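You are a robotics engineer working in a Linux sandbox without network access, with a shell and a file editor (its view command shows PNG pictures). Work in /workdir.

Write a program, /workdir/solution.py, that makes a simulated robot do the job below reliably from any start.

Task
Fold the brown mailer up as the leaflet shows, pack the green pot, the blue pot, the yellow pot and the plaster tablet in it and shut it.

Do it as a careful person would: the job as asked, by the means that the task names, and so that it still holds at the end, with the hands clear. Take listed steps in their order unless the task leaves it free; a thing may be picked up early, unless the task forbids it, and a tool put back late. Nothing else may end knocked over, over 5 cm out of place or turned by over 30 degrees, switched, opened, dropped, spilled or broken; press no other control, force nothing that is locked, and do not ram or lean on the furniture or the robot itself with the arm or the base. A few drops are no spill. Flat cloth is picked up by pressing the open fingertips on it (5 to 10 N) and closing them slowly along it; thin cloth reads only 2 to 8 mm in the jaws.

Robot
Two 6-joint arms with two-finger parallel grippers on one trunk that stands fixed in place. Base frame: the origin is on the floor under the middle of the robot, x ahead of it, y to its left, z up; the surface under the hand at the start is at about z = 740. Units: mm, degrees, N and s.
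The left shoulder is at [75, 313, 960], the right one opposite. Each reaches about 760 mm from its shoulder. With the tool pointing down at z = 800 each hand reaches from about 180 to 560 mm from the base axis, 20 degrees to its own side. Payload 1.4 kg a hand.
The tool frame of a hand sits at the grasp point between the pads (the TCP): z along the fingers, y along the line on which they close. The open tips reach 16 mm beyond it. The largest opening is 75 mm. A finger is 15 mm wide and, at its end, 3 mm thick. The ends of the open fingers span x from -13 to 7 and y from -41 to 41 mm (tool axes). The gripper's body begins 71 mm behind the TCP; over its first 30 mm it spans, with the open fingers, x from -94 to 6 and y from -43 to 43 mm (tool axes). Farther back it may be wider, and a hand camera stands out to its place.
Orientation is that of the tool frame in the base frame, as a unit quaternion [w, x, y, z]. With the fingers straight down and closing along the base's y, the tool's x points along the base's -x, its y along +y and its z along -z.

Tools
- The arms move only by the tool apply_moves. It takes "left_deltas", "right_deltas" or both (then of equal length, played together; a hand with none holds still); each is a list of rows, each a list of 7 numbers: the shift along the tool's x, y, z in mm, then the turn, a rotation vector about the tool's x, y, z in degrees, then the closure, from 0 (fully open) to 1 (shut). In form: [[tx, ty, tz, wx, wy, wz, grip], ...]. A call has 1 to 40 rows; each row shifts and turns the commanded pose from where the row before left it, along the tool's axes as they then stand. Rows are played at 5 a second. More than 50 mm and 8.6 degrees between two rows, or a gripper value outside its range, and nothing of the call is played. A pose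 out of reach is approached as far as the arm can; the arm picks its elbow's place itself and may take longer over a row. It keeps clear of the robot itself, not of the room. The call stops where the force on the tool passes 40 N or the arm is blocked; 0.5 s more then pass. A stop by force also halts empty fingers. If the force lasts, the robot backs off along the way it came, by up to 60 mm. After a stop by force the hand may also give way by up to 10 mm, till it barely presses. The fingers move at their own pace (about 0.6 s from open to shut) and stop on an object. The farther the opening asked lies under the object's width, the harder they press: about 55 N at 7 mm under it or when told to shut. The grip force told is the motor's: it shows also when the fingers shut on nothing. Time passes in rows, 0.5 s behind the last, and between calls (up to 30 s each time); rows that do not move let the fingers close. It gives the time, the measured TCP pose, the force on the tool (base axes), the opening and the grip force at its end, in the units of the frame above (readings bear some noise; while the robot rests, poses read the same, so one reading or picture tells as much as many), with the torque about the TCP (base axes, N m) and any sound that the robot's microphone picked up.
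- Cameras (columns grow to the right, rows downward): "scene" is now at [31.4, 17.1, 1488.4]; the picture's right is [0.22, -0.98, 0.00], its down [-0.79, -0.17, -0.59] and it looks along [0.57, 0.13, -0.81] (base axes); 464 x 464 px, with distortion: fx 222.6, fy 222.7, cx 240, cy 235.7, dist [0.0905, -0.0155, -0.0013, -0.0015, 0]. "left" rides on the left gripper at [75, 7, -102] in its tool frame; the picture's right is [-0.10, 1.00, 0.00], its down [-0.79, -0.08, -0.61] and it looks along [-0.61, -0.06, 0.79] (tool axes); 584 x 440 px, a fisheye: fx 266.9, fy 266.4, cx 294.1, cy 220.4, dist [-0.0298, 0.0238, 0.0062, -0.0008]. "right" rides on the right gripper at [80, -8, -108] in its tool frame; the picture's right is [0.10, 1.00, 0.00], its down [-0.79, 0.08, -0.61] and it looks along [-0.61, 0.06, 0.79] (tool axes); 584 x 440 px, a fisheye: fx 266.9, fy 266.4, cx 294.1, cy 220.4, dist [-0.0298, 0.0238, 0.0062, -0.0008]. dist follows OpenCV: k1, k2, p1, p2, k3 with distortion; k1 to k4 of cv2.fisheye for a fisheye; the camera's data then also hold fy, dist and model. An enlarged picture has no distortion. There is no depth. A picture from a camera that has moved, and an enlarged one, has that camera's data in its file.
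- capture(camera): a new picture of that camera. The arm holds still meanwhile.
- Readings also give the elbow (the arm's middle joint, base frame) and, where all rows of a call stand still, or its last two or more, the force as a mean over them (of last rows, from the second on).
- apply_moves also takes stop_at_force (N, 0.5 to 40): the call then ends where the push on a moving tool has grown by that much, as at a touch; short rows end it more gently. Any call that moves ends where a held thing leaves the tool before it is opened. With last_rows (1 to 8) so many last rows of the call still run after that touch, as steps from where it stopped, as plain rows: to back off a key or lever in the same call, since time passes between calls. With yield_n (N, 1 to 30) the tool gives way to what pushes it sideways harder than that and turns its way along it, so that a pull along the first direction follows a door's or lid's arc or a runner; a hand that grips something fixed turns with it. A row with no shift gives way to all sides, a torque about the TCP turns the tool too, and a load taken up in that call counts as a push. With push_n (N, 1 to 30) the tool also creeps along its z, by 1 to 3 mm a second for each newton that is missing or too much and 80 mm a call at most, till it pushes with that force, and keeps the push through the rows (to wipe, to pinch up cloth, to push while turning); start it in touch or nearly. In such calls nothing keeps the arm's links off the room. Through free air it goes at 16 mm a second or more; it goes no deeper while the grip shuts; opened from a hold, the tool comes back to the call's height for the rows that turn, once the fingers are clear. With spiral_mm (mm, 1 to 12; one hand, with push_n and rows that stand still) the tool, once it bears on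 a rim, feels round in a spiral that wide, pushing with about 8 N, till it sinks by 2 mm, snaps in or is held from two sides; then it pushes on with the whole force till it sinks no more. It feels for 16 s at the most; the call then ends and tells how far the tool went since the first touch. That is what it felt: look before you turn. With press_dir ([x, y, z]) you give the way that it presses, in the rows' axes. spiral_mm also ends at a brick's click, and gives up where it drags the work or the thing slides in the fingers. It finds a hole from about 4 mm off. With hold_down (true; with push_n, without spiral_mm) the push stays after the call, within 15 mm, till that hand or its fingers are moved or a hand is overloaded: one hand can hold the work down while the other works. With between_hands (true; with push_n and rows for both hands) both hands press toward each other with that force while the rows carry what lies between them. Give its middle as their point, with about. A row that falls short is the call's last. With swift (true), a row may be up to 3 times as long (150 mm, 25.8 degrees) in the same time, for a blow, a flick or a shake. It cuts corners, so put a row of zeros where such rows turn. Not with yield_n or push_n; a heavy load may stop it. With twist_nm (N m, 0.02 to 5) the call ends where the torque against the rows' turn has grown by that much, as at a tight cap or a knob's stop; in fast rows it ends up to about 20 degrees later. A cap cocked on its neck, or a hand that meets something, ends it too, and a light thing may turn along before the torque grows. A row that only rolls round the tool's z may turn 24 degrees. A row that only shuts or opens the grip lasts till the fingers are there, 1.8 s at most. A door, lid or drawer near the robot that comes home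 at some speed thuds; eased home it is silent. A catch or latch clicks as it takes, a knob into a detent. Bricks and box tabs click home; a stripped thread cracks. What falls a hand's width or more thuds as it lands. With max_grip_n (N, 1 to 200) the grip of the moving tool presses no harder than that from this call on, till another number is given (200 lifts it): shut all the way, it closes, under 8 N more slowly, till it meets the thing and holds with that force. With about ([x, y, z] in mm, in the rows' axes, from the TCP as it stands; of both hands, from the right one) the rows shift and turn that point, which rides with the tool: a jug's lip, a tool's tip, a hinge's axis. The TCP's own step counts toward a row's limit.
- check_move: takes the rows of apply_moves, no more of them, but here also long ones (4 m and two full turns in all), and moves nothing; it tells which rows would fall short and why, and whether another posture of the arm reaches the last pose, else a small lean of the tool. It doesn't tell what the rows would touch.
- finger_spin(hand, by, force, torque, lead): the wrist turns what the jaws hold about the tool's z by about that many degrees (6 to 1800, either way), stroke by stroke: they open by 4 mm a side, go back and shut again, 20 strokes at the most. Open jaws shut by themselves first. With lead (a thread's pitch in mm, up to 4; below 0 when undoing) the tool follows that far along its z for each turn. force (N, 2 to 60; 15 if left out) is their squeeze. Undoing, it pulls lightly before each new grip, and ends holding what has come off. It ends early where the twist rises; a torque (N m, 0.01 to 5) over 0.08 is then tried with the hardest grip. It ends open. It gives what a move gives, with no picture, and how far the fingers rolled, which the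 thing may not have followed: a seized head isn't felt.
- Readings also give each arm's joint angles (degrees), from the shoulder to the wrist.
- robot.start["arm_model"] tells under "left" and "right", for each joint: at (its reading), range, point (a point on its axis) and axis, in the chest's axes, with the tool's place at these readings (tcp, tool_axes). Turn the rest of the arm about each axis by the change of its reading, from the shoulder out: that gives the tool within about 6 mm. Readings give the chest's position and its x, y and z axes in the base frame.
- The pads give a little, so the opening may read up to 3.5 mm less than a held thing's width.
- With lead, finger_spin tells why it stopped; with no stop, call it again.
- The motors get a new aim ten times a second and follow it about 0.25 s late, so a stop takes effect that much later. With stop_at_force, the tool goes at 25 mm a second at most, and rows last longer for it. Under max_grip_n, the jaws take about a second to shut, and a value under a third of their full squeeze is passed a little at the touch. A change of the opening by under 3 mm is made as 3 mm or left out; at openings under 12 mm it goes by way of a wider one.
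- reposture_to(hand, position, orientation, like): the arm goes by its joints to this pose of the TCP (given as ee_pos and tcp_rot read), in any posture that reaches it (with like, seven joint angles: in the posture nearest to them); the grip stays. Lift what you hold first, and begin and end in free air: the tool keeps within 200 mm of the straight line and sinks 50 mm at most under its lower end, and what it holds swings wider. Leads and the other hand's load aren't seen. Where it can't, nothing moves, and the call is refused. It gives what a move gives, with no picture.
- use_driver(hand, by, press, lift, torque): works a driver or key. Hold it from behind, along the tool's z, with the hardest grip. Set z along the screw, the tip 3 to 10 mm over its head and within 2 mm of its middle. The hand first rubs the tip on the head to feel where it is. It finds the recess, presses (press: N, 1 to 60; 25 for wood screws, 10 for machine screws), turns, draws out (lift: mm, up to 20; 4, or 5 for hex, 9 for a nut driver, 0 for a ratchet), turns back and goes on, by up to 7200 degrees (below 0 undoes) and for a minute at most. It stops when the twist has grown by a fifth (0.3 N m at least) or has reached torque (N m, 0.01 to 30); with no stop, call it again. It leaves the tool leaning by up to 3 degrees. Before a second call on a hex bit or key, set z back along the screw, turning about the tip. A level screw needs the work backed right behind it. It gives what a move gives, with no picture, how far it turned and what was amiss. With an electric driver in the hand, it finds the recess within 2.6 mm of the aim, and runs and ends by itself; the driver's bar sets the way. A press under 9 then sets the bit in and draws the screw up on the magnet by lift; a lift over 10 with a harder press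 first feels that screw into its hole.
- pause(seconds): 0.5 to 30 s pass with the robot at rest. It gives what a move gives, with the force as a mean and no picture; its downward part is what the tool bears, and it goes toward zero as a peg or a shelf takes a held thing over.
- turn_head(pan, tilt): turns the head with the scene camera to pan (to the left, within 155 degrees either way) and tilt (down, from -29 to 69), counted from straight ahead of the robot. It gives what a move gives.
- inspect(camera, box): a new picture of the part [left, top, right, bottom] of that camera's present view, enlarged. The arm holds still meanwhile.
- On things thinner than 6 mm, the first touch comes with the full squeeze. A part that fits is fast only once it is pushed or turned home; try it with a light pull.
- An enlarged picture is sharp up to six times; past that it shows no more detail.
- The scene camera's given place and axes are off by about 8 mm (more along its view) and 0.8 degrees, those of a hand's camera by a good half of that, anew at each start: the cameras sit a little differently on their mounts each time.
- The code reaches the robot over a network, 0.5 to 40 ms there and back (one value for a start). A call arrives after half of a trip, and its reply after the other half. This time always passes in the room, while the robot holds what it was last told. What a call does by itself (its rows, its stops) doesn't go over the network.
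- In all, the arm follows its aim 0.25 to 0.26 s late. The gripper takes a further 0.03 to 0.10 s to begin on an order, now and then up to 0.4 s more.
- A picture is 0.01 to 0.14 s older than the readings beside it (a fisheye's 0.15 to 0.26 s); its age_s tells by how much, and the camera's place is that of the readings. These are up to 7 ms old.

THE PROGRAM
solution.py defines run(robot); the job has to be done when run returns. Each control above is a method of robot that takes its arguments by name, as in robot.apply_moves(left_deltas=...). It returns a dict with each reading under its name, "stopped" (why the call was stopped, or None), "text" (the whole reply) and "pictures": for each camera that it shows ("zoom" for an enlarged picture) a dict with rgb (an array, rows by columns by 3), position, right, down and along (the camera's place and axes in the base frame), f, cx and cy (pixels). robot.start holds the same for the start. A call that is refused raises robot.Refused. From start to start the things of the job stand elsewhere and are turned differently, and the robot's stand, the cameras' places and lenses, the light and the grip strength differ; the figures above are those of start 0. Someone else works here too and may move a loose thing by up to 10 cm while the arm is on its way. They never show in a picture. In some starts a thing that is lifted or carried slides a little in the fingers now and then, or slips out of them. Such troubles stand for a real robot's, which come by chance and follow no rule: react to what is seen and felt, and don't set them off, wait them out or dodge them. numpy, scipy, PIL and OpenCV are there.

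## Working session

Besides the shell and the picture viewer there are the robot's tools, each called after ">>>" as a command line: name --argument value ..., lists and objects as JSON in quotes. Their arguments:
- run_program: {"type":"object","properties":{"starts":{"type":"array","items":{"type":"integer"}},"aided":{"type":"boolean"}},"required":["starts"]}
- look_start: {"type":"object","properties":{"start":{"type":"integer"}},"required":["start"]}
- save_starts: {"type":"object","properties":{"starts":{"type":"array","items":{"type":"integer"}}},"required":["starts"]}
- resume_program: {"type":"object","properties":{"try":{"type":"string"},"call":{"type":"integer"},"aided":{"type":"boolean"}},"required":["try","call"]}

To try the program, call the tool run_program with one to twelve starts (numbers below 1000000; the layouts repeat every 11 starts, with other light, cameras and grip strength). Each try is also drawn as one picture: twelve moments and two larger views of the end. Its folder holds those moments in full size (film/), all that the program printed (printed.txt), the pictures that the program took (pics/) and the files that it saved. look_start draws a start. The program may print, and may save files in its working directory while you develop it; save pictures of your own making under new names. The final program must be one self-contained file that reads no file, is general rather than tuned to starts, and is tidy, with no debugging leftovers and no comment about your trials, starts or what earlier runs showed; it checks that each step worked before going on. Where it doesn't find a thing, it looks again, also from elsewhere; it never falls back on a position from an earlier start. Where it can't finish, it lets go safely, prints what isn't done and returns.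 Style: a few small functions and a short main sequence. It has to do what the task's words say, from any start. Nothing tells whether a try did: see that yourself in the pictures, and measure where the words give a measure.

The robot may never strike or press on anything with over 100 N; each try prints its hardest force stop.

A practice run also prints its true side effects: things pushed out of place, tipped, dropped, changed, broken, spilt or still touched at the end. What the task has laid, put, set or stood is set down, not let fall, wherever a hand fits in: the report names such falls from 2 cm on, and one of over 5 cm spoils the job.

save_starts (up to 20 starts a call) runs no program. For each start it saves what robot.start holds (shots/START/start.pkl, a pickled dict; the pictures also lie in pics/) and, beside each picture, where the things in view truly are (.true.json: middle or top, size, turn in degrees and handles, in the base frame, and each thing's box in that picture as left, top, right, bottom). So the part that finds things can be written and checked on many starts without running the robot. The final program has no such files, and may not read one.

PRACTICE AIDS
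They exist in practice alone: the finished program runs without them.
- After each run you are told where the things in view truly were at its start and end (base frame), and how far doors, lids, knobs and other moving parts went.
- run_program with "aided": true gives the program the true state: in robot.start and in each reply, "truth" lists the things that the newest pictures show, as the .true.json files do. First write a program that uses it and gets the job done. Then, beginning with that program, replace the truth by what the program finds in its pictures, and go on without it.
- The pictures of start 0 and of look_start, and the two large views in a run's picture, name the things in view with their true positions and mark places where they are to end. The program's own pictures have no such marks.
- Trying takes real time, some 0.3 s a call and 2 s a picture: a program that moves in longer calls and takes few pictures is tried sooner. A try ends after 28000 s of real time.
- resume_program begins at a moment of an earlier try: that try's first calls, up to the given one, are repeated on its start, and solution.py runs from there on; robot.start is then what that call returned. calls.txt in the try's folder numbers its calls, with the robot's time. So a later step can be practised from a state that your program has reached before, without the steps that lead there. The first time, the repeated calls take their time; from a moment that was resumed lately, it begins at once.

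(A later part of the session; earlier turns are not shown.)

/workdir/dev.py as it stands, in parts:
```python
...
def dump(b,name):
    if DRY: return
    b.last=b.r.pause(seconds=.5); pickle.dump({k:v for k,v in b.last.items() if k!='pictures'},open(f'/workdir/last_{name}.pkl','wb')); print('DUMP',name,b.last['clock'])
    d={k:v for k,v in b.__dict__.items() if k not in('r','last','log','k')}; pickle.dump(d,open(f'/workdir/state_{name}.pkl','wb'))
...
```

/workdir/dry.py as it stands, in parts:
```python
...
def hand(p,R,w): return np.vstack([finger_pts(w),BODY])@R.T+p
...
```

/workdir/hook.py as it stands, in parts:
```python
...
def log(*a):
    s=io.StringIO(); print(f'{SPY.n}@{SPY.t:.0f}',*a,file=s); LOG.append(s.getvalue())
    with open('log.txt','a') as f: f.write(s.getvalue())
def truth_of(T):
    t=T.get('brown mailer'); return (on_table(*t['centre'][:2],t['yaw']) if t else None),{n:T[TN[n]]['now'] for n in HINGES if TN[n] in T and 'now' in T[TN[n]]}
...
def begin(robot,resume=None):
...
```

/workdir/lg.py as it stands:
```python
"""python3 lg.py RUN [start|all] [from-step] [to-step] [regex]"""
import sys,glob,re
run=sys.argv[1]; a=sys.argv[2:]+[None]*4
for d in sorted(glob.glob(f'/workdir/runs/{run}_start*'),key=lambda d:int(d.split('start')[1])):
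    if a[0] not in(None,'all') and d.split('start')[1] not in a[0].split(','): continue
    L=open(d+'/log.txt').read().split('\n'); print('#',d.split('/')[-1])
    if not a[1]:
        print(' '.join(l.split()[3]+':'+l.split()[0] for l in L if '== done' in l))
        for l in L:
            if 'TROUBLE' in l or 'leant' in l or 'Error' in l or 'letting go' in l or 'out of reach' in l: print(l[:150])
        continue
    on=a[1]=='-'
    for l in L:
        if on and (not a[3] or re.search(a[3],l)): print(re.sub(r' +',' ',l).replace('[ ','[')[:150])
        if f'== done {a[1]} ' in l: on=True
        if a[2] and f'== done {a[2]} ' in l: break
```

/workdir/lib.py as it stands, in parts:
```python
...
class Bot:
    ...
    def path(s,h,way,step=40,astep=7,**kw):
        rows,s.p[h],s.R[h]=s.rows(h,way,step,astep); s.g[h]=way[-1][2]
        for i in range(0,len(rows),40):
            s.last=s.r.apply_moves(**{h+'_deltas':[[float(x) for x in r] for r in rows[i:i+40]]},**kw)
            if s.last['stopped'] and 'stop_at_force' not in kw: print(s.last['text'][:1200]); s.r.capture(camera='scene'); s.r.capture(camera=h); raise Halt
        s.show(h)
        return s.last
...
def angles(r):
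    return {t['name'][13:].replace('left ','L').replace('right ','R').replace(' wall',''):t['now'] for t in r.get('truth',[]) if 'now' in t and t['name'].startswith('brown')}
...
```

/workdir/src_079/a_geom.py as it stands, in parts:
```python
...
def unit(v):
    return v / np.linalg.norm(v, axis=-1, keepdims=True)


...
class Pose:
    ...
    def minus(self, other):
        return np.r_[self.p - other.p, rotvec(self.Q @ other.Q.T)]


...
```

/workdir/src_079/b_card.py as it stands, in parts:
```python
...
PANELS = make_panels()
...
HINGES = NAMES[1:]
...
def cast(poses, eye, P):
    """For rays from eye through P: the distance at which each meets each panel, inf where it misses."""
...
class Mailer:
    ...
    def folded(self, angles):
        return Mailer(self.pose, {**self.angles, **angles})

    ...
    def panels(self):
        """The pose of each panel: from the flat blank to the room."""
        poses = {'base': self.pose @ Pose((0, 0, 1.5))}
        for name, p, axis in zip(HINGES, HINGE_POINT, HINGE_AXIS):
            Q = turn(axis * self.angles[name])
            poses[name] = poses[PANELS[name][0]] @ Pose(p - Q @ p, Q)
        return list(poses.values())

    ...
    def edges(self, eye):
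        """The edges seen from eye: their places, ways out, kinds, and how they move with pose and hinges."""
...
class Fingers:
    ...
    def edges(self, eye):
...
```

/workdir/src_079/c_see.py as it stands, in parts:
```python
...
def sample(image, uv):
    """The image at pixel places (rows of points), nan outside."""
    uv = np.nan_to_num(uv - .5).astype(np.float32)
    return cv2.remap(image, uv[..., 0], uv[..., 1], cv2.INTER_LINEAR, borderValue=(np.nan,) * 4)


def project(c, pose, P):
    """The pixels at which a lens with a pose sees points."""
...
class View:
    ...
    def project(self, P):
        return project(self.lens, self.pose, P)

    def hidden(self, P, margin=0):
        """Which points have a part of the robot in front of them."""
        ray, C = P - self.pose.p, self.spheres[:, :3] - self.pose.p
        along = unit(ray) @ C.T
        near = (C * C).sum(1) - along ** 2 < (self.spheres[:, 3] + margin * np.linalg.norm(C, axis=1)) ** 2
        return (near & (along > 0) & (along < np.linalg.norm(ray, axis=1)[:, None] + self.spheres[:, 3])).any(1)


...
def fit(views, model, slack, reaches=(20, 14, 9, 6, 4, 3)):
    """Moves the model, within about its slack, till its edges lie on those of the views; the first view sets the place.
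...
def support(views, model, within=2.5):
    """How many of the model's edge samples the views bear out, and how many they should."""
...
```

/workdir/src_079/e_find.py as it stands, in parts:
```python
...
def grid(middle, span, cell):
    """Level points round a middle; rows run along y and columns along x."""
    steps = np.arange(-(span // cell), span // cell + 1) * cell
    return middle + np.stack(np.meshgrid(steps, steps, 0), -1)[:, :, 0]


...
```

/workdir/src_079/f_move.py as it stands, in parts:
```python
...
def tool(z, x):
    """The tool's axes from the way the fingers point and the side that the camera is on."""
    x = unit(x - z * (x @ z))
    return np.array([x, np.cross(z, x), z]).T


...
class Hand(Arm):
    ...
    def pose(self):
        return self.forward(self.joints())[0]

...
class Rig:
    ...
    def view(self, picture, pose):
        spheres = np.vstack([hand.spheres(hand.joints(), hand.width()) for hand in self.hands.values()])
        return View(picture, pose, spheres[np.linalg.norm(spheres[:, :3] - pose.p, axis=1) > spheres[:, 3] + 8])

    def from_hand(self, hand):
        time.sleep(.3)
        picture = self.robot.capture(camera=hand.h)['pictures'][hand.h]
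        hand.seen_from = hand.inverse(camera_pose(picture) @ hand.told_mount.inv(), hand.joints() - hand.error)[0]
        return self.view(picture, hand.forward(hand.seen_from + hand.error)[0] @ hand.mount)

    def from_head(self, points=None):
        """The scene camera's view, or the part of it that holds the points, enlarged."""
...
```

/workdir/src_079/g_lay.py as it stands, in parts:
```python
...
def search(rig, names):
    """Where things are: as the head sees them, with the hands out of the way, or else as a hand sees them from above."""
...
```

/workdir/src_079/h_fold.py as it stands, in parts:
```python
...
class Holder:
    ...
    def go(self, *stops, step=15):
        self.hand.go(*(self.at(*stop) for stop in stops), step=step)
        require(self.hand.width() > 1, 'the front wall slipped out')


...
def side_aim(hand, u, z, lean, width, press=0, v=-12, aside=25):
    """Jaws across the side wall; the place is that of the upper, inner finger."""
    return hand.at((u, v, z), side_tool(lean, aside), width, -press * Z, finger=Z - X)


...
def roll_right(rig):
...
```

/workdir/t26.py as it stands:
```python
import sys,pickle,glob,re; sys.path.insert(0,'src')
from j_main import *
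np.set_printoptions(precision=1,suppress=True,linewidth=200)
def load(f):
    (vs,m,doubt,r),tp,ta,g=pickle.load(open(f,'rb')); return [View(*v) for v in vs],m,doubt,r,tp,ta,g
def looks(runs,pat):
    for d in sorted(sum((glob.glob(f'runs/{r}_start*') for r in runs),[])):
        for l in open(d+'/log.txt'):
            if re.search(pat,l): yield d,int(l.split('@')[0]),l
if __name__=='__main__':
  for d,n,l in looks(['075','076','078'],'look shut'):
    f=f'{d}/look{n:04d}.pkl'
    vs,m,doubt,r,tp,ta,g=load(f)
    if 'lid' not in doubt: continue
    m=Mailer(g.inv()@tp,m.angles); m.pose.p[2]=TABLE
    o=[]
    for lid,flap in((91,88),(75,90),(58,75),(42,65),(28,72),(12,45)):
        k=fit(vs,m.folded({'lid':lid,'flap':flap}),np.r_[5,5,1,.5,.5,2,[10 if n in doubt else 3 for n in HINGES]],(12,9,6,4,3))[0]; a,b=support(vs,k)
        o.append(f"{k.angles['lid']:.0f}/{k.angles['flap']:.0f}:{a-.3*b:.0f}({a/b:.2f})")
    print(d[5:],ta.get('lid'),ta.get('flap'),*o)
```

View /workdir/m.png

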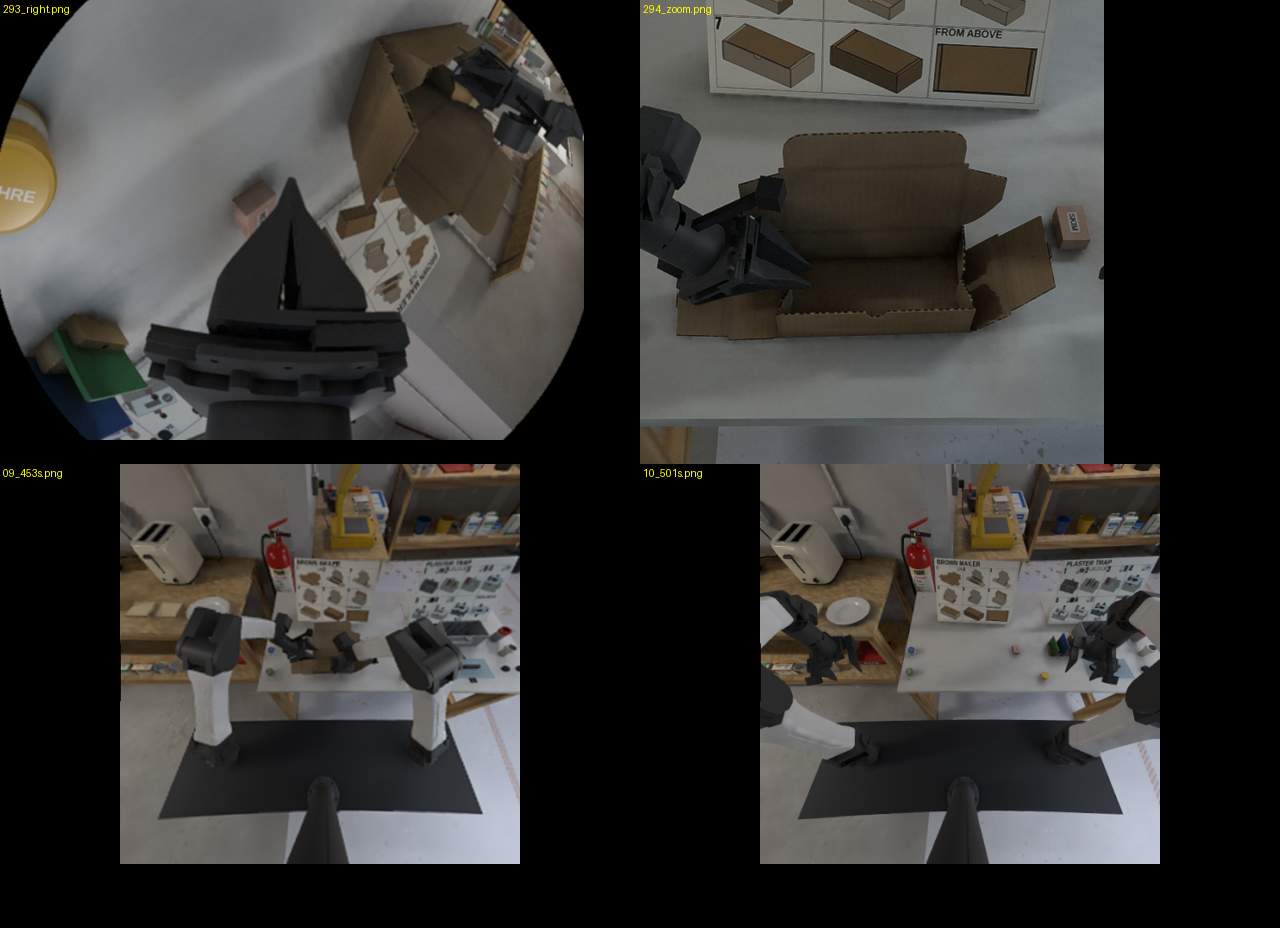

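```bash
cd /workdir && nproc && free -g | head -2 && cat > t29.py <<'E'
"""offline benchmark of settle variants"""
import os; os.environ['OMP_NUM_THREADS']=os.environ['OPENBLAS_NUM_THREADS']='1'
import sys,pickle,glob,re; sys.path.insert(0,'src')
from t26 import *
import c_see; cv2.setNumThreads(1)
from multiprocessing import Pool
def region(view,mailer):
    eye=view.pose.p; way=unit(mailer.pose((0,30,50))-eye); Q=tool(way,X+.1*Y)
    P=(grid(NONE,230,10).reshape(-1,3))@Q.T+mailer.pose((0,30,50))
    seen=sample(view.brown,view.project(P)[None])[0]
    keep=np.isfinite(seen)&~view.hidden(eye+2*(P-eye),.02)
    return eye,P[keep],np.where(seen[keep]>.55,1,-1)
def make(W,multi):
  def settle(views, mailer, doubt):
    regs=[region(v,mailer) for v in views]
    def slack(loose):
        return np.r_[15, 15, 1, .5, .5, 6, [loose if n in doubt else 5 if abs(mailer.angles[n]) > 6 else 2 for n in HINGES]]
    def merit(m, within=2.5):
        found, due = support(views, m, within); poses=m.panels()
        return found - .3 * due+(W*sum(np.isfinite(cast(poses,e,P).min(0))@s for e,P,s in regs) if W else 0)
    def sweep(mailer,wide=1):
      for name in doubt:
        names = [name] + [n for n in doubt if PANELS[n][0] == name][:1]
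        choices = product(*([mailer.angles[n], *range(doubt[n][0], doubt[n][1] + 1, 5 * len(names))] for n in names))
        best = max((mailer.folded(dict(zip(names, angles))) for angles in choices), key=partial(merit, within=2.5 * max(wide,len(names))))
        mailer = max(mailer, fit(views, best, slack(10), (9, 6, 4, 3))[0], key=merit) if len(names) > 1 else best
      return fit(views, mailer, slack(5), (6, 4, 3))[0] if doubt else mailer
    R=(24, 18, 12, 8, 6, 4, 3)
    out=[sweep(fit(views, mailer, slack(20), R)[0])]
    if multi and doubt:
        out.append(sweep(fit(views, sweep(mailer,2), slack(10), R)[0]))
    mailer=max(out,key=merit)
    found, due = support(views, mailer)
    return mailer, found / max(due, 30)
  return settle
VAR={'old':make(0,0),'W.5':make(.5,0),'W.5m':make(.5,1),'W1m':make(1,1)}
def one(a):
    f,name=a
    vs,m,doubt,r,tp,ta,g=load(f)
    if tp is None or g is None or np.linalg.norm((g@m.pose).p-tp.p)>25: return
    res={}
    for k,s in VAR.items():
        t=time.time(); e,q=s(vs,m,doubt); d=(g@e.pose).minus(tp)
        res[k]=(np.linalg.norm(d[:2]),{n:round(e.angles[n]-ta[n]) for n in doubt if n in ta},q,time.time()-t)
    return f,name,len(vs),res
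if __name__=='__main__':
    J=[]
    for d,n,l in looks(sys.argv[1].split(','),r' look (attempt|lid_is_shut|open_lid|lower_lid|fold_flap|shut|fold_wing|crease_side|crease_back|hold_front -|fold_ear)'):
        f=f'{d}/look{n:04d}.pkl'
        if pickle.load(open(f,'rb'))[0][2]: J.append((f,l.split()[2]))
    print(len(J),flush=True)
    with Pool(int(sys.argv[2])) as p: R=[r for r in p.map(one,J,chunksize=2) if r]
    pickle.dump(R,open('b29.pkl','wb')); print('done')
E
nohup python3 t29.py 079 3 > b29.txt 2>&1 &
cat > x29.py <<'E'
import sys; sys.path.insert(0,'/workdir')
import hook
from hook import *
import h_fold as H
def roll_side(rig,hand):
    over = (185, 42, 45, 0), (172, 57, 45, 15), (163, 66, 45, 35), (154, 72, 45, 58), (134, 80, 45, 58), (114, 82, 45, 58), (96, 78, 45, 62)
    down = (82, 73, 45, 66), (70, 66, 45, 66), (66, 50, 32, 62), (69, 36, 20, 54), (75, 23, 10, 44)
    hand.go(*(side_aim(hand, *stop) for stop in over), step=10)
    for stop in (None,*down, (81, 14, 5, 34, 2), (86, 13, 5, 24, 2)):
        if stop: hand.go(side_aim(hand,*stop),step=8)
        rig.from_head(grid(rig.mailer.pose((60,0,40)),130,130).reshape(-1,3)); rig.from_hand(hand)
        tp,ta=truth_of(hook.SPY.truth); log('box',(rig.gauge@rig.mailer.pose).minus(tp) if tp else '',[t['centre'] for t in hook.SPY.truth.values() if t['name']=='brown mailer'],'left',rig.hands[L].tip())
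    raise SystemExit
H.roll_side=roll_side
def run(robot):
    rig,done=begin(robot,True)
    try: roll_right(rig)
    except SystemExit: pass
E
cp x29.py solution.py; grep "== done" runs/079_start29/log.txt
```

```text
2
               total        used        free      shared  buff/cache   available
Mem:               3           0           3           0           0           3
31@66 == done survey 15:15:33
74@124 == done clear 15:16:29
154@269 == done walls 15:19:05
178@318 == done earsR 15:20:31
197@354 == done side 15:21:25
233@434 == done earsL 15:23:22
```

>>> resume_program --try "079_start29" --call 233 --aided true

```text
start 29: the program ran to its end; ended at 489 s after 45 calls; force stops 0; side effects: post box right side is still touched; post box right inner is still touched; post box left front ear is still touched; post box left back ear is still touched; picture: runs/080_start29/film.png
truly, at the start (base frame, mm): brown mailer middle [482.0, 59.0, 741.0], turned 135.0 degrees; green pot middle [510.0, 243.0, 754.0], turned 5.0 degrees; brown mailer inside top [479.0, 57.0, 743.0], turned 135.0 degrees; blue pot middle [625.0, 227.0, 754.0], turned -115.0 degrees; yellow pot middle [387.0, -287.0, 754.0], turned 50.0 degrees; plaster tablet middle [548.0, -275.0, 750.0], turned -179.0 degrees; brown mailer tuck flap middle [329.0, -95.0, 741.0], turned to -0.0 degrees (shut 90.0, open 0.0); brown mailer lid middle [378.0, -46.0, 741.0], turned to -0.0 degrees (shut 90.0, open 0.0); brown mailer left lid wing middle [456.0, -123.0, 741.0], turned to 0.0 degrees (shut 90.0, open 0.0); brown mailer right lid wing middle [299.0, 31.0, 741.0], turned to 0.0 degrees (shut 90.0, open 0.0); brown mailer back wall middle [429.0, 6.0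, 741.0], turned to -0.0 degrees (shut 90.0, open 0.0); brown mailer left back ear middle [516.0, -78.0, 741.0], turned to 0.0 degrees (shut 90.0, open 0.0); brown mailer right back ear middle [344.0, 92.0, 741.0], turned to 0.0 degrees (shut 90.0, open 0.0); brown mailer left outer wall middle [574.0, -31.0, 741.0], turned to -0.0 degrees (shut 90.0, open 0.0); brown mailer right outer wall middle [390.0, 150.0, 741.0], turned to -0.0 degrees (shut 90.0, open 0.0); brown mailer left wall top middle [594.0, -51.0, 741.0], turned to -0.0 degrees (shut 90.0, open 0.0)
truly, at the end (base frame, mm): brown mailer middle [465.0, -43.0, 741.0], turned -88.0 degrees; green pot middle [412.0, 260.0, 754.0], turned 6.0 degrees; brown mailer inside top [469.0, -42.0, 743.0], turned -88.0 degrees; blue pot middle [538.0, 272.0, 754.0], turned -110.0 degrees; yellow pot middle [389.0, -383.0, 754.0], turned 33.0 degrees; plaster tablet middle [548.0, -275.0, 750.0], turned -179.0 degrees; brown mailer right inner wall middle [469.0, -130.0, 769.0], turned to 60.1 degrees (shut 90.0, open 0.0); brown mailer right front ear middle [441.0, -143.0, 766.0], turned to 91.8 degrees (shut 90.0, open 0.0); brown mailer right outer wall middle [469.0, -146.0, 767.0], turned to 89.5 degrees (shut 90.0, open 0.0); brown mailer right wall top middle [469.0, -143.0, 792.0], turned to 98.2 degrees (shut 90.0, open 0.0); brown mailer left front ear middle [433.0, 50.0, 766.0], turned to 106.3 degrees (shut 90.0, open 0.0); brown mailer left back ear middle [492.0, 53.0, 766.0], turned to 105.4 degrees (shut 90.0, open 0.0); brown mailer right back ear middle [498.0, -141.0, 767.0], turned to 90.3 degrees (shut 90.0, open 0.0); brown mailer left outer wall middle [461.0, 86.0, 742.0], turned to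 0.7 degrees (shut 90.0, open 0.0); brown mailer left lid wing middle [516.0, 69.0, 840.0], turned to 0.2 degrees (shut 90.0, open 0.0); brown mailer left wall top middle [460.0, 115.0, 742.0], turned to 0.2 degrees (shut 90.0, open 0.0)
truly, parts that move: brown mailer tuck flap turns from 90 (shut) to 0 (open) degrees: -0 at the start, -0 to 1.3 on the way, 1.1 at the end; brown mailer lid turns from 90 (shut) to 0 (open) degrees: -0 at the start, -0.3 to 13.9 on the way, -0.2 at the end; brown mailer left lid wing turns from 90 (shut) to 0 (open) degrees: 0 at the start, 0 to 1.8 on the way, 0.2 at the end; brown mailer right lid wing turns from 90 (shut) to 0 (open) degrees: 0 at the start, 0 to 1.4 on the way, 0.3 at the end; brown mailer back wall turns from 90 (shut) to 0 (open) degrees: -0 at the start, -0 to 140.2 on the way, 86.7 at the end; brown mailer left back ear turns from 90 (shut) to 0 (open) degrees: 0 at the start, -5.6 to 172 on the way, 105.4 at the end; brown mailer right back ear turns from 90 (shut) to 0 (open) degrees: 0 at the start, 0 to 171.9 on the way, 90.3 at the end; brown mailer left outer wall turns from 90 (shut) to 0 (open) degrees: -0 at the start, -1.8 to 1.1 on the way, 0.7 at the end
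```

```bash
cd /workdir; tail -22 runs/080_start29/log.txt | sed -E 's/ +/ /g' | cut -c1-170; cat b29.txt; ls runs/080_start29/pics | grep png | tail -18 | tr '\n' ' '
```

```text
248@461 . release 49 r [ 52 -52 25] off [-3 3 2] w2.5 F 8 
249@464 . release 50 r [159 -46 140] off [ 0 -2 -2] w30.4 F 6 B90
250@469 . release 52 r [ 350 -179 205] off [ 0 -2 -1] w75.0 F 3 
251@470 . bear_on_ears 231 l [76 2 36] off [-2 -2 5] w18.3 F 10 F89 B87 Lfe105 Lbe104
252@474 . roll_right 277 r [235 -12 55] off [ 1 -2 -3] w0.0 F 3 
254@474 look roll_right r q0.67 [456 -40 -88] err [-0.4 -0.3 -0.9] F87 B86 Lfe102 Lbe98/104 Rfe100? Rbe95? Rout45?
255@479 . roll_side 8 r [ 96 -12 78] off [ 7 3 -1] w61.7 F 5 Rout91 Rtop10 Rin6
257@479 box [-0.4 -0.3 -2.3 -0.3 -0.6 -0.9] [[465.0, -43.0, 741.0]] left [72. 0.1 43.7]
258@480 . roll_side 10 r [ 82 -12 73] off [10 4 -1] w65.4 F 9 Rbe98 Rtop34 Rin11
260@480 box [-0.4 -0.3 -2.3 -0.3 -0.6 -0.9] [[465.0, -43.0, 741.0]] left [72. 0.1 43.7]
261@482 . roll_side 10 r [ 70 -12 66] off [6 5 3] w65.7 F 6 Rtop62 Rin9
263@482 box [-1.4 -0.3 -2.3 -0.3 -0.6 -0.9] [[466.0, -43.0, 741.0]] left [72.7 0.6 43.7]
264@483 . roll_side 10 r [ 66 -12 50] off [-1 5 6] w61.7 F 3 Rtop87
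266@483 box [-1.4 -0.3 -2.3 -0.3 -0.6 -0.9] [[466.0, -43.0, 741.0]] left [72. 0.1 43.7]
267@484 . roll_side 10 r [ 69 -12 36] off [-4 7 9] w53.6 F 2 Rbe94 Rtop98 Rin14
269@484 box [-1.4 -0.3 -2.3 -0.3 -0.6 -0.9] [[466.0, -43.0, 741.0]] left [71.9 0.4 43.8]
270@486 . roll_side 10 r [ 75 -12 23] off [-6 8 10] w43.7 F 3 Rfe97 Rin32
272@486 box [-1.4 -0.3 -2.3 -0.3 -0.6 -0.9] [[466.0, -43.0, 741.0]] left [71.9 0.4 43.8]
273@487 . roll_side 10 r [ 81 -12 14] off [-6 5 4] w33.8 F 5 Rfe95 Rin51
275@487 box [-1.4 -0.3 -2.3 -0.3 -0.6 -0.9] [[466.0, -43.0, 741.0]] left [71.9 0.4 43.8]
276@489 . roll_side 10 r [ 86 -12 13] off [-4 5 4] w24.8 F 5 Rfe92 Rbe90 Rin60
278@489 box [-0.4 -0.3 -2.3 -0.3 -0.6 -0.9] [[465.0, -43.0, 741.0]] left [72. 0.1 43. ]
206
done
295_right.png 296_zoom.png 298_zoom.png 299_right.png 301_zoom.png 302_right.png 304_zoom.png 305_right.png 307_zoom.png 308_right.png 310_zoom.png 311_right.png 313_zoom.png 314_right.png 316_zoom.png 317_right.png 320_zoom.png 321_right.png 
```

```bash
cd /workdir && cat > t30.py <<'E'
import pickle,collections,numpy as np,sys
R=pickle.load(open('b29.pkl','rb')); K=list(R[0][3])
bad=lambda r:r[0]>7 or any(abs(e)>12 for e in r[1].values())
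T=collections.defaultdict(lambda:np.zeros(len(K)+1,int))
for f,name,nv,res in R: T[name,nv]+=[1]+[bad(res[k]) for k in K]
print(K,[round(np.mean([r[3][k][3] for r in R]),2) for k in K])
for k,v in T.items(): print(k,v)
for f,name,nv,res in R:
    if any(bad(r) for r in res.values()) and (len(sys.argv)<2 or name not in sys.argv[1]): print(f[5:].replace('_start',' ').replace('/look',' ')[:-4],name,' | '.join(f"{r[0]:.0f} {[e for e in r[1].values()]} q{r[2]:.2f}" for r in res.values()))
E
python3 t30.py lower_lid
cat > x30.py <<'E'
def run(robot):
    for c in ('right','left'): robot.capture(camera=c)
    r=robot.inspect(camera='scene',box=[170,150,330,310])
    for t in r['truth']:
        if 'mailer' in t['name']: print(t['name'][13:],t['centre'],t.get('now',t.get('yaw')))
E
cp x30.py solution.py
```

```text
['old', 'W.5', 'W.5m', 'W1m'] [np.float64(1.16), np.float64(1.37), np.float64(3.97), np.float64(3.94)]
('crease_back', 1) [11  0  0  0  0]
('fold_ear', 2) [41  0  0  0  0]
('crease_side', 2) [9 0 0 0 0]
('hold_front', 1) [27  5  5  4  4]
('attempt', 1) [45 13 12  9  9]
('fold_wing', 1) [7 0 0 0 0]
('fold_flap', 2) [21  2  2  2  2]
('lid_is_shut', 2) [13  5  5  5  5]
('shut', 1) [8 1 1 1 1]
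('lower_lid', 2) [10  4  4  3  3]
('open_lid', 1) [4 1 1 0 0]
079 23 0413 attempt 2 [22, 0] q0.98 | 2 [12, -1] q0.96 | 2 [12, 0] q0.98 | 2 [12, 0] q0.98
079 24 0418 open_lid 2 [10, -60] q0.86 | 2 [10, -60] q0.86 | 1 [-7, 10] q0.93 | 1 [-7, 10] q0.93
079 24 0429 attempt 5 [-28, -10] q0.92 | 5 [-28, -10] q0.92 | 5 [-14, 26] q0.92 | 5 [-14, 26] q0.92
079 24 0432 lid_is_shut 5 [56, 22] q0.84 | 5 [57, 46] q0.81 | 5 [57, 22] q0.84 | 5 [3, -33] q0.80
079 25 0518 attempt 2 [13, 1] q0.96 | 2 [13, 1] q0.96 | 2 [12, 2] q0.96 | 2 [12, 2] q0.96
079 25 0572 lid_is_shut 4 [4, -14] q0.53 | 4 [4, -14] q0.53 | 4 [-1, -19] q0.90 | 4 [-1, -19] q0.90
079 26 0244 attempt 16 [] q0.52 | 16 [] q0.52 | 16 [] q0.52 | 16 [] q0.52
079 26 0245 hold_front 17 [] q0.56 | 17 [] q0.56 | 1 [] q0.93 | 1 [] q0.93
079 26 0564 attempt 2 [-12, -8] q1.00 | 2 [-12, -8] q1.00 | 3 [-31, -45] q0.88 | 3 [-31, -45] q0.88
079 26 0595 lid_is_shut 1 [-5, 21] q0.89 | 1 [-5, 21] q0.89 | 1 [-5, 21] q0.89 | 1 [-5, 21] q0.89
079 26 0615 fold_flap 14 [21] q0.68 | 14 [21] q0.68 | 14 [21] q0.68 | 14 [21] q0.68
079 26 0622 attempt 2 [-17, 7] q0.92 | 2 [-17, 7] q0.92 | 2 [-17, 18] q0.93 | 1 [-16, 6] q0.93
079 27 0374 shut 2 [-20] q0.98 | 3 [-27] q0.98 | 3 [-27] q0.95 | 3 [-27] q0.95
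079 27 0399 lid_is_shut 1 [4, 15] q0.89 | 1 [4, 15] q0.89 | 1 [5, 15] q0.91 | 1 [5, 15] q0.91
079 28 0294 attempt 1 [27] q0.99 | 1 [27] q0.99 | 1 [29] q0.99 | 1 [29] q0.99
079 29 0177 attempt 19 [-9, -1] q0.52 | 19 [-9, -1] q0.52 | 19 [-7, 1] q0.53 | 19 [-8, 1] q0.53
079 29 0179 hold_front 19 [] q0.52 | 19 [] q0.52 | 19 [] q0.53 | 19 [] q0.52
079 29 0232 attempt 16 [-6] q0.56 | 16 [-6] q0.56 | 15 [-5] q0.60 | 15 [-5] q0.60
079 29 0234 hold_front 17 [] q0.56 | 17 [] q0.56 | 17 [] q0.57 | 17 [] q0.57
079 30 0184 attempt 16 [3] q0.46 | 16 [3] q0.46 | 16 [4] q0.48 | 16 [4] q0.48
079 30 0486 fold_flap 8 [1] q0.74 | 8 [1] q0.74 | 8 [1] q0.75 | 8 [1] q0.75
079 31 0508 lid_is_shut 5 [5, 14] q0.65 | 5 [5, 14] q0.65 | 5 [5, 14] q0.65 | 5 [8, -14] q0.72
079 32 0216 attempt 17 [26] q0.53 | 17 [26] q0.53 | 0 [0] q0.90 | 0 [0] q0.90
079 32 0218 hold_front 17 [] q0.54 | 17 [] q0.54 | 17 [] q0.54 | 17 [] q0.54
079 32 0278 attempt 10 [26, -21, -12] q0.70 | 10 [26, -21, -12] q0.70 | 0 [0, 0, 0] q0.95 | 0 [0, 0, 0] q0.95
079 32 0279 hold_front 10 [] q0.72 | 10 [] q0.72 | 10 [] q0.73 | 10 [] q0.73
079 32 0321 attempt 10 [24, -25, -6] q0.73 | 10 [24, -25, -6] q0.73 | 0 [-1, 0, 0] q0.95 | 0 [-1, 0, 0] q0.95
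079 32 0363 attempt 8 [22, -22, -6] q0.76 | 8 [22, -22, -6] q0.76 | 8 [21, -20, -10] q0.78 | 8 [21, -18, -12] q0.78
```

>>> resume_program --try "079_start29" --call 256 --aided true

```text
start 29: the program crashed; ended at 482 s after 3 calls; force stops 0; side effects: post box right roll is still touched; post box left front ear is still touched; post box left back ear is still touched; picture: runs/081_start29/film.png
truly, at the start (base frame, mm): brown mailer middle [482.0, 59.0, 741.0], turned 135.0 degrees; green pot middle [510.0, 243.0, 754.0], turned 5.0 degrees; brown mailer inside top [479.0, 57.0, 743.0], turned 135.0 degrees; blue pot middle [625.0, 227.0, 754.0], turned -115.0 degrees; yellow pot middle [387.0, -287.0, 754.0], turned 50.0 degrees; plaster tablet middle [548.0, -275.0, 750.0], turned -179.0 degrees; brown mailer tuck flap middle [329.0, -95.0, 741.0], turned to -0.0 degrees (shut 90.0, open 0.0); brown mailer lid middle [378.0, -46.0, 741.0], turned to -0.0 degrees (shut 90.0, open 0.0); brown mailer left lid wing middle [456.0, -123.0, 741.0], turned to 0.0 degrees (shut 90.0, open 0.0); brown mailer right lid wing middle [299.0, 31.0, 741.0], turned to 0.0 degrees (shut 90.0, open 0.0); brown mailer back wall middle [429.0, 6.0, 741.0], turned to -0.0 degrees (shut 90.0, open 0.0); brown mailer left back ear middle [516.0, -78.0, 741.0], turned to 0.0 degrees (shut 90.0, open 0.0); brown mailer right back ear middle [344.0, 92.0, 741.0], turned to 0.0 degrees (shut 90.0, open 0.0); brown mailer left outer wall middle [574.0, -31.0, 741.0], turned to -0.0 degrees (shut 90.0, open 0.0); brown mailer right outer wall middle [390.0, 150.0, 741.0], turned to -0.0 degrees (shut 90.0, open 0.0); brown mailer left wall top middle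 [594.0, -51.0, 741.0], turned to -0.0 degrees (shut 90.0, open 0.0)
truly, at the end (base frame, mm): brown mailer middle [468.0, 5.0, 741.0], turned -83.0 degrees; green pot middle [412.0, 260.0, 754.0], turned 6.0 degrees; brown mailer inside top [471.0, 6.0, 743.0], turned -83.0 degrees; blue pot middle [538.0, 272.0, 754.0], turned -110.0 degrees; yellow pot middle [389.0, -383.0, 754.0], turned 33.0 degrees; plaster tablet middle [548.0, -275.0, 750.0], turned -179.0 degrees; brown mailer right wall top middle [480.0, -92.0, 796.0], turned to 16.9 degrees (shut 90.0, open 0.0); brown mailer right inner wall middle [478.0, -82.0, 822.0], turned to 1.4 degrees (shut 90.0, open 0.0); brown mailer right outer wall middle [480.0, -95.0, 767.0], turned to 94.2 degrees (shut 90.0, open 0.0); brown mailer right front ear middle [432.0, -97.0, 773.0], turned to 98.9 degrees (shut 90.0, open 0.0); brown mailer left back ear middle [496.0, 94.0, 768.0], turned to 136.5 degrees (shut 90.0, open 0.0); brown mailer right back ear middle [514.0, -78.0, 768.0], turned to 121.6 degrees (shut 90.0, open 0.0); brown mailer left front ear middle [407.0, 90.0, 772.0], turned to 113.7 degrees (shut 90.0, open 0.0); brown mailer back wall middle [521.0, 12.0, 767.0], turned to 80.1 degrees (shut 90.0, open 0.0); brown mailer front wall middle [403.0, -3.0, 761.0], turned to 50.3 degrees (shut 90.0, open 0.0); brown mailer right lid wing middle [548.0, -96.0, 839.0], turned to -1.5 degrees (shut 90.0, open 0.0)
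truly, parts that move: brown mailer tuck flap turns from 90 (shut) to 0 (open) degrees: -0 at the start, -0 to 0.5 on the way, 0.5 at the end; brown mailer lid turns from 90 (shut) to 0 (open) degrees: -0 at the start, -1.5 to -0 on the way, -0.8 at the end; brown mailer left lid wing turns from 90 (shut) to 0 (open) degrees: 0 at the start, 0 to 0.2 on the way, 0.2 at the end; brown mailer right lid wing turns from 90 (shut) to 0 (open) degrees: 0 at the start, -1.5 to 0.3 on the way, -1.5 at the end; brown mailer back wall turns from 90 (shut) to 0 (open) degrees: -0 at the start, -0 to 90.6 on the way, 80.1 at the end; brown mailer left back ear turns from 90 (shut) to 0 (open) degrees: 0 at the start, 0 to 136.5 on the way, 136.5 at the end; brown mailer right back ear turns from 90 (shut) to 0 (open) degrees: 0 at the start, 0 to 121.6 on the way, 121.6 at the end; brown mailer left outer wall turns from 90 (shut) to 0 (open) degrees: -0 at the start, -0 to 0.2 on the way, 0.2 at the end
 [468.0, 5.0, 741.0] -83.0
Traceback (most recent call last):
  File "solution.py", line 5, in run
    if 'mailer' in t['name']: print(t['name'][13:],t['centre'],t.get('now',t.get('yaw')))
                                                   ~^^^^^^^^^^
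KeyError: 'centre'
```

```bash
cd /workdir; cat > t31.py <<'E'
import sys; from t26 import *
ims=[]
for f in sys.argv[1:]:
    r_,s_,n_=f.split(':'); vs,m,doubt,r,tp,ta,g=load(f'runs/{r_}_start{s_}/look{int(n_):04d}.pkl'); row=[]
    for v in vs:
        im=np.ascontiguousarray(v.lens['rgb'][...,::-1]); im=cv2.convertScaleAbs(im,alpha=1.5)
        for mm,c in ((r[0],(0,0,255)),):
            P=mm.edges(v.pose.p)[0]
            for u in v.project(P): cv2.circle(im,tuple(int(a) for a in u),1,c,-1)
        row.append(cv2.resize(im,None,fx=440/im.shape[0],fy=440/im.shape[0]))
    ims.append(np.hstack(row))
w=max(i.shape[1] for i in ims); cv2.imwrite('m.png',np.vstack([np.pad(i,((0,0),(0,w-i.shape[1]),(0,0))) for i in ims]))
E
python3 t31.py 079:24:432 079:31:508 079:23:467
```

```text
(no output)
```

View /workdir/m.png

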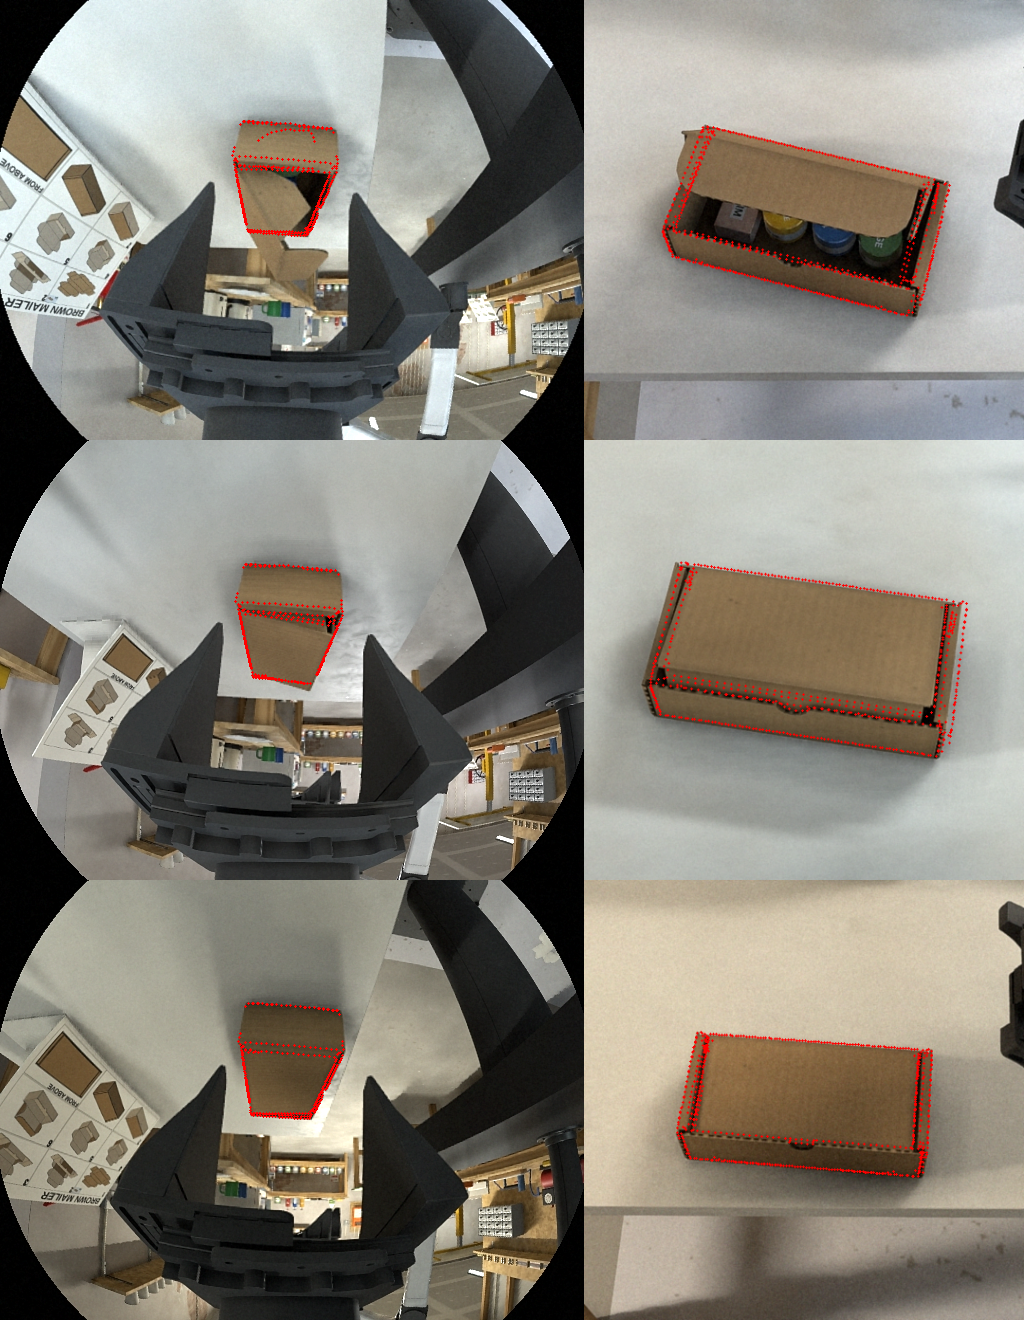

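```bash
cd /workdir && F='s/ (Lfe|Lbe|Rfe|Rbe|F|B|lid)[-0-9/?]+//g'; for s in 23 24 25; do python3 lg.py 079 $s earsL rollR | sed -n '/TROUBLE/,$p' | grep -E "attempt|roll_side|seat_tab|click|pinch_wall" | sed -E "$F" | cut -c1-110; echo; done; python3 lg.py 079 28 rollR rollL | sed -n '/^240@/,/^255@/p;/^273@/,/^288@/p' | grep -E "roll_side|seat_tab|click|pinch_wall" | sed -E "$F" | cut -c1-110
```

```text
189@364 look attempt - q0.93 [424 37 -89] err [0.3 1. -0.3] Rout45?
211@413 . roll_side 242 r [96 -12 78] off [6 3 -2] w61.5 F 6 Rout91 Rtop10 Rin6
212@417 . roll_side 243 r [86 -12 13] off [-6 11 6] w22.5 F 3 Lwing-4 Rout89 Rtop98 Rin62
213@420 . roll_side 244 r [98 -12 13] off [-7 10 6] w21.6 F 5 Rin64
214@422 . seat_tab 260 r [99 -12 13] off [-6 8 4] w20.4 F 15 Rout91 Rtop78 Rin87
215@423 . seat_tab 260 r [99 -12 13] off [0 8 2] w17.2 F 15 Rin102
216@425 . seat_tab 260 r [99 -12 13] off [-2 4 3] w9.2 F 7 Lwing-1
217@427 ! heard click
217@427 . seat_tab 260 r [99 -12 13] off [-2 1 0] w9.9 F 13 Rtop81 Rin99
218@428 . seat_tab 261 r [99 -12 13] off [-2 4 3] w9.0 F 5 

168@338 look attempt - q0.91 [436 44 -88] err [2. -0.2 -0. ] Rout90? Rtop60? Rin124?
169@345 . pinch_wall 249 r [81 -12 100] off [-1 1 -1] w36.1 F 2 
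171@345 look pinch_wall r q0.88 [436 43 -88] err [2.4 -1.7 -0.1] Rout90 Rtop61/90 Rin125/90
172@350 . pinch_wall 251 r [99 -12 13] off [-1 -2 0] w8.7 F 2 
173@352 . seat_tab 260 r [99 -12 13] off [-2 -5 -3] w9.2 F 12 
174@353 . seat_tab 260 r [99 -12 13] off [-28 0 -3] w10.3 F 12 Rtop94 Rin86
175@356 . seat_tab 260 r [99 -12 13] off [-4 1 0] w9.0 F 6 
176@358 . seat_tab 260 r [99 -12 13] off [-2 -2 -3] w9.4 F 13 
177@359 . seat_tab 260 r [99 -12 13] off [-26 3 -3] w10.8 F 10 
178@361 . seat_tab 260 r [99 -12 13] off [-36 4 -3] w12.2 F 12 
179@363 . seat_tab 260 r [99 -12 13] off [-3 1 -1] w9.0 F 6 
180@366 . seat_tab 260 r [99 -12 13] off [-8 -3 -6] w10.3 F 16
181@367 . seat_tab 260 r [99 -12 13] off [-30 2 -5] w12.9 F 17 
182@368 . seat_tab 261 r [99 -12 13] off [-1 1 -2] w9.0 F 6 

321@552 look attempt - q0.96 [438 29 -91] err [2. 1.3 0.6] Rout90? Rtop125? Rin60?
322@559 . pinch_wall 249 r [81 -12 100] off [0 -1 -1] w36.0 F 3 
324@559 look pinch_wall r q0.80 [439 26 -91] err [2.7 -1.1 0.4] Rout90 Rtop125/74 Rin62/105
325@564 . pinch_wall 251 r [99 -12 13] off [2 -3 -3] w8.5 F 4 
326@566 . seat_tab 260 r [99 -12 13] off [-4 -4 -5] w8.8 F 11 Rtop76 Rin104
327@567 . seat_tab 260 r [99 -12 13] off [-25 0 -5] w10.9 F 10 
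328@569 . seat_tab 260 r [99 -12 13] off [-1 1 -2] w8.8 F 6 
329@571 . seat_tab 260 r [99 -12 13] off [-3 -4 -5] w9.5 F 10 
330@573 . seat_tab 260 r [99 -12 13] off [-27 -1 -5] w10.9 F 10 Rtop79 Rin101
331@574 ! heard click
331@574 . seat_tab 260 r [99 -12 13] off [-36 0 -5] w12.9 F 11 
332@576 . seat_tab 261 r [99 -12 13] off [1 -2 -4] w8.8 F 5

240@462 . roll_side 242 l [62 -12 76] off [6 1 -3] w62.1 F 5 Lout71
241@464 . roll_side 243 l [86 -12 13] off [-11 3 8] w43.7 F 6 Lout83 Ltop-5 Lin131
242@467 . roll_side 244 l [98 -12 13] off [-10 4 8] w43.7 F 6 Ltop-2
246@476 . seat_tab 260 l [99 -12 13] off [-2 -12 -13] w11.2 F 8 Lout91 Ltop58 Lin121
246@476 . seat_tab 260 l [99 -12 13] off [-2 -12 -13] w11.2 F 8 
247@477 . seat_tab 260 l [99 -12 13] off [-20 -9 -8] w13.0 F 11 Ltop64 Lin116
248@479 . seat_tab 260 l [99 -12 13] off [4 -6 -6] w8.6 F 5 Ltop60 Lin120
249@481 . seat_tab 260 l [99 -12 13] off [-7 -11 -11] w9.6 F 9 Ltop64 Lin116
250@482 . seat_tab 260 l [99 -12 13] off [-24 -5 -6] w12.0 F 10 Ltop68 Lin112
251@484 . seat_tab 260 l [99 -12 13] off [-29 -5 -8] w15.9 F 10 
252@486 . seat_tab 260 l [99 -12 13] off [3 -6 -6] w8.6 F 6 Ltop60 Lin120
253@488 . seat_tab 260 l [99 -12 13] off [-17 -7 -13] w10.9 F 11 Ltop66 Lin114
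254@489 . seat_tab 260 l [99 -12 13] off [-28 -1 -12] w15.6 F 16 
255@491 . seat_tab 261 l [99 -12 13] off [1 -3 -5] w8.6 F 3 Ltop60 Lin119
274@527 . roll_side 242 l [62 -12 76] off [4 1 -4] w62.1 F 6 Lout72
275@531 . roll_side 243 l [86 -12 13] off [-3 1 4] w50.2 F 6 Lout70 Ltop10 Lin110
276@533 . roll_side 244 l [98 -12 13] off [-5 2 6] w50.4 F 7
279@540 . seat_tab 260 l [99 -12 13] off [-8 0 0] w50.4 F 10 Lout79
280@542 . seat_tab 260 l [99 -12 13] off [-3 -1 -3] w51.0 F 10 Ltop14 Lin106
281@544 . seat_tab 260 l [99 -12 13] off [0 -1 -2] w51.2 F 8 Lout62 Ltop22 Lin100
282@546 . seat_tab 260 l [99 -12 13] off [-1 -5 -4] w51.0 F 12 Lout70 Ltop17 Lin103
283@547 . seat_tab 260 l [99 -12 13] off [4 -5 -7] w50.2 F 10
284@548 . seat_tab 260 l [99 -12 13] off [1 -5 -5] w49.9 F 12 Lout74
285@550 . seat_tab 260 l [99 -12 13] off [0 -2 -2] w50.2 F 5 Lout55 Ltop26 Lin88
286@552 . seat_tab 260 l [99 -12 13] off [8 -12 -9] w48.9 F 12 Lout59 Ltop24 Lin98
287@554 . seat_tab 260 l [99 -12 13] off [6 -11 -6] w48.6 F 16 Lout68 Ltop20 Lin100
288@555 . seat_tab 261 l [99 -12 13] off [2 -3 -2] w48.6 F 5 Lout52 Ltop28 Lin87
```

```bash
cd /workdir && cat > t32.py <<'E'
import glob,re,sys,numpy as np,collections
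np.set_printoptions(precision=1,suppress=True,linewidth=200)
T=collections.defaultdict(list)
for d in sorted(sum((glob.glob(f'runs/{r}_start*') for r in sys.argv[1:]),[])):
    L=[re.sub(' +',' ',l).replace('[ ','[') for l in open(d+'/log.txt')]; cur=[]
    for l in L:
        m=re.search(r'put_in (\d+) (\w) \[(.*?)\] off \[(.*?)\]',l)
        if m: cur.append((m[2],np.fromstring(m[3],sep=' '),np.fromstring(m[4],sep=' ')))
        if '== done' in l:
            if len(cur)==5: T[l.split()[3],cur[0][0]].append(np.r_[cur[1][2],cur[2][1],cur[2][2],cur[2][1]+cur[2][2]])
            cur=[]
for k,v in T.items(): print(k,len(v),np.mean(v,0),np.std(v,0)[[0,6,8,9,11]])
E
python3 t32.py 076 078 079; grep -h "truly, at the end" runs/078*/*.txt | head -1 | cut -c1-100; ls runs/078_start11
```

```text
('green', 'l') 24 [  0.3  -2.2  -1.7 -58.2   3.7   9.9   0.9   0.2   5.6 -57.3   3.8  15.5] [1.3 1.8 1.7 2.2 2.4]
('blue', 'l') 24 [  0.1  -2.6  -1.9 -20.6   3.8  10.2   1.1   1.    3.7 -19.5   4.8  13.9] [1.4 1.7 1.3 1.7 2.2]
('yellow', 'r') 24 [  0.8  -2.5  -1.8 -15.1   3.8  10.1  -3.4  -0.8   4.4 -18.5   2.9  14.5] [1.  2.3 1.5 2.5 1.7]
('tablet', 'r') 24 [  0.6  -2.1  -1.5 -55.1   4.    6.8  -4.1  -0.8   6.1 -59.2   3.2  12.9] [1.4 2.2 1.2 2.4 1.7]
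calls.txt
film
film.png
log.txt
look0058.pkl
look0059.pkl
look0068.pkl
look0073.pkl
look0087.pkl
look0091.pkl
look0097.pkl
look0100.pkl
look0106.pkl
look0110.pkl
look0118.pkl
look0123.pkl
look0126.pkl
look0129.pkl
look0132.pkl
look0138.pkl
look0141.pkl
look0147.pkl
look0152.pkl
look0162.pkl
look0173.pkl
look0177.pkl
look0190.pkl
look0191.pkl
look0194.pkl
look0197.pkl
look0206.pkl
look0208.pkl
look0222.pkl
look0229.pkl
look0243.pkl
look0250.pkl
look0273.pkl
look0280.pkl
look0294.pkl
look0301.pkl
look0303.pkl
look0306.pkl
look0309.pkl
look0312.pkl
look0320.pkl
look0322.pkl
look0325.pkl
look0328.pkl
look0331.pkl
look0341.pkl
look0350.pkl
look0352.pkl
look0359.pkl
look0365.pkl
look0372.pkl
pics
printed.txt
solution.py
state_blue.pkl
state_clear.pkl
state_earsL.pkl
state_earsR.pkl
state_green.pkl
state_rollL.pkl
state_rollR.pkl
state_shut.pkl
state_side.pkl
state_straight.pkl
state_straight2.pkl
state_survey.pkl
state_tablet.pkl
state_walls.pkl
state_wing.pkl
state_yellow.pkl
```

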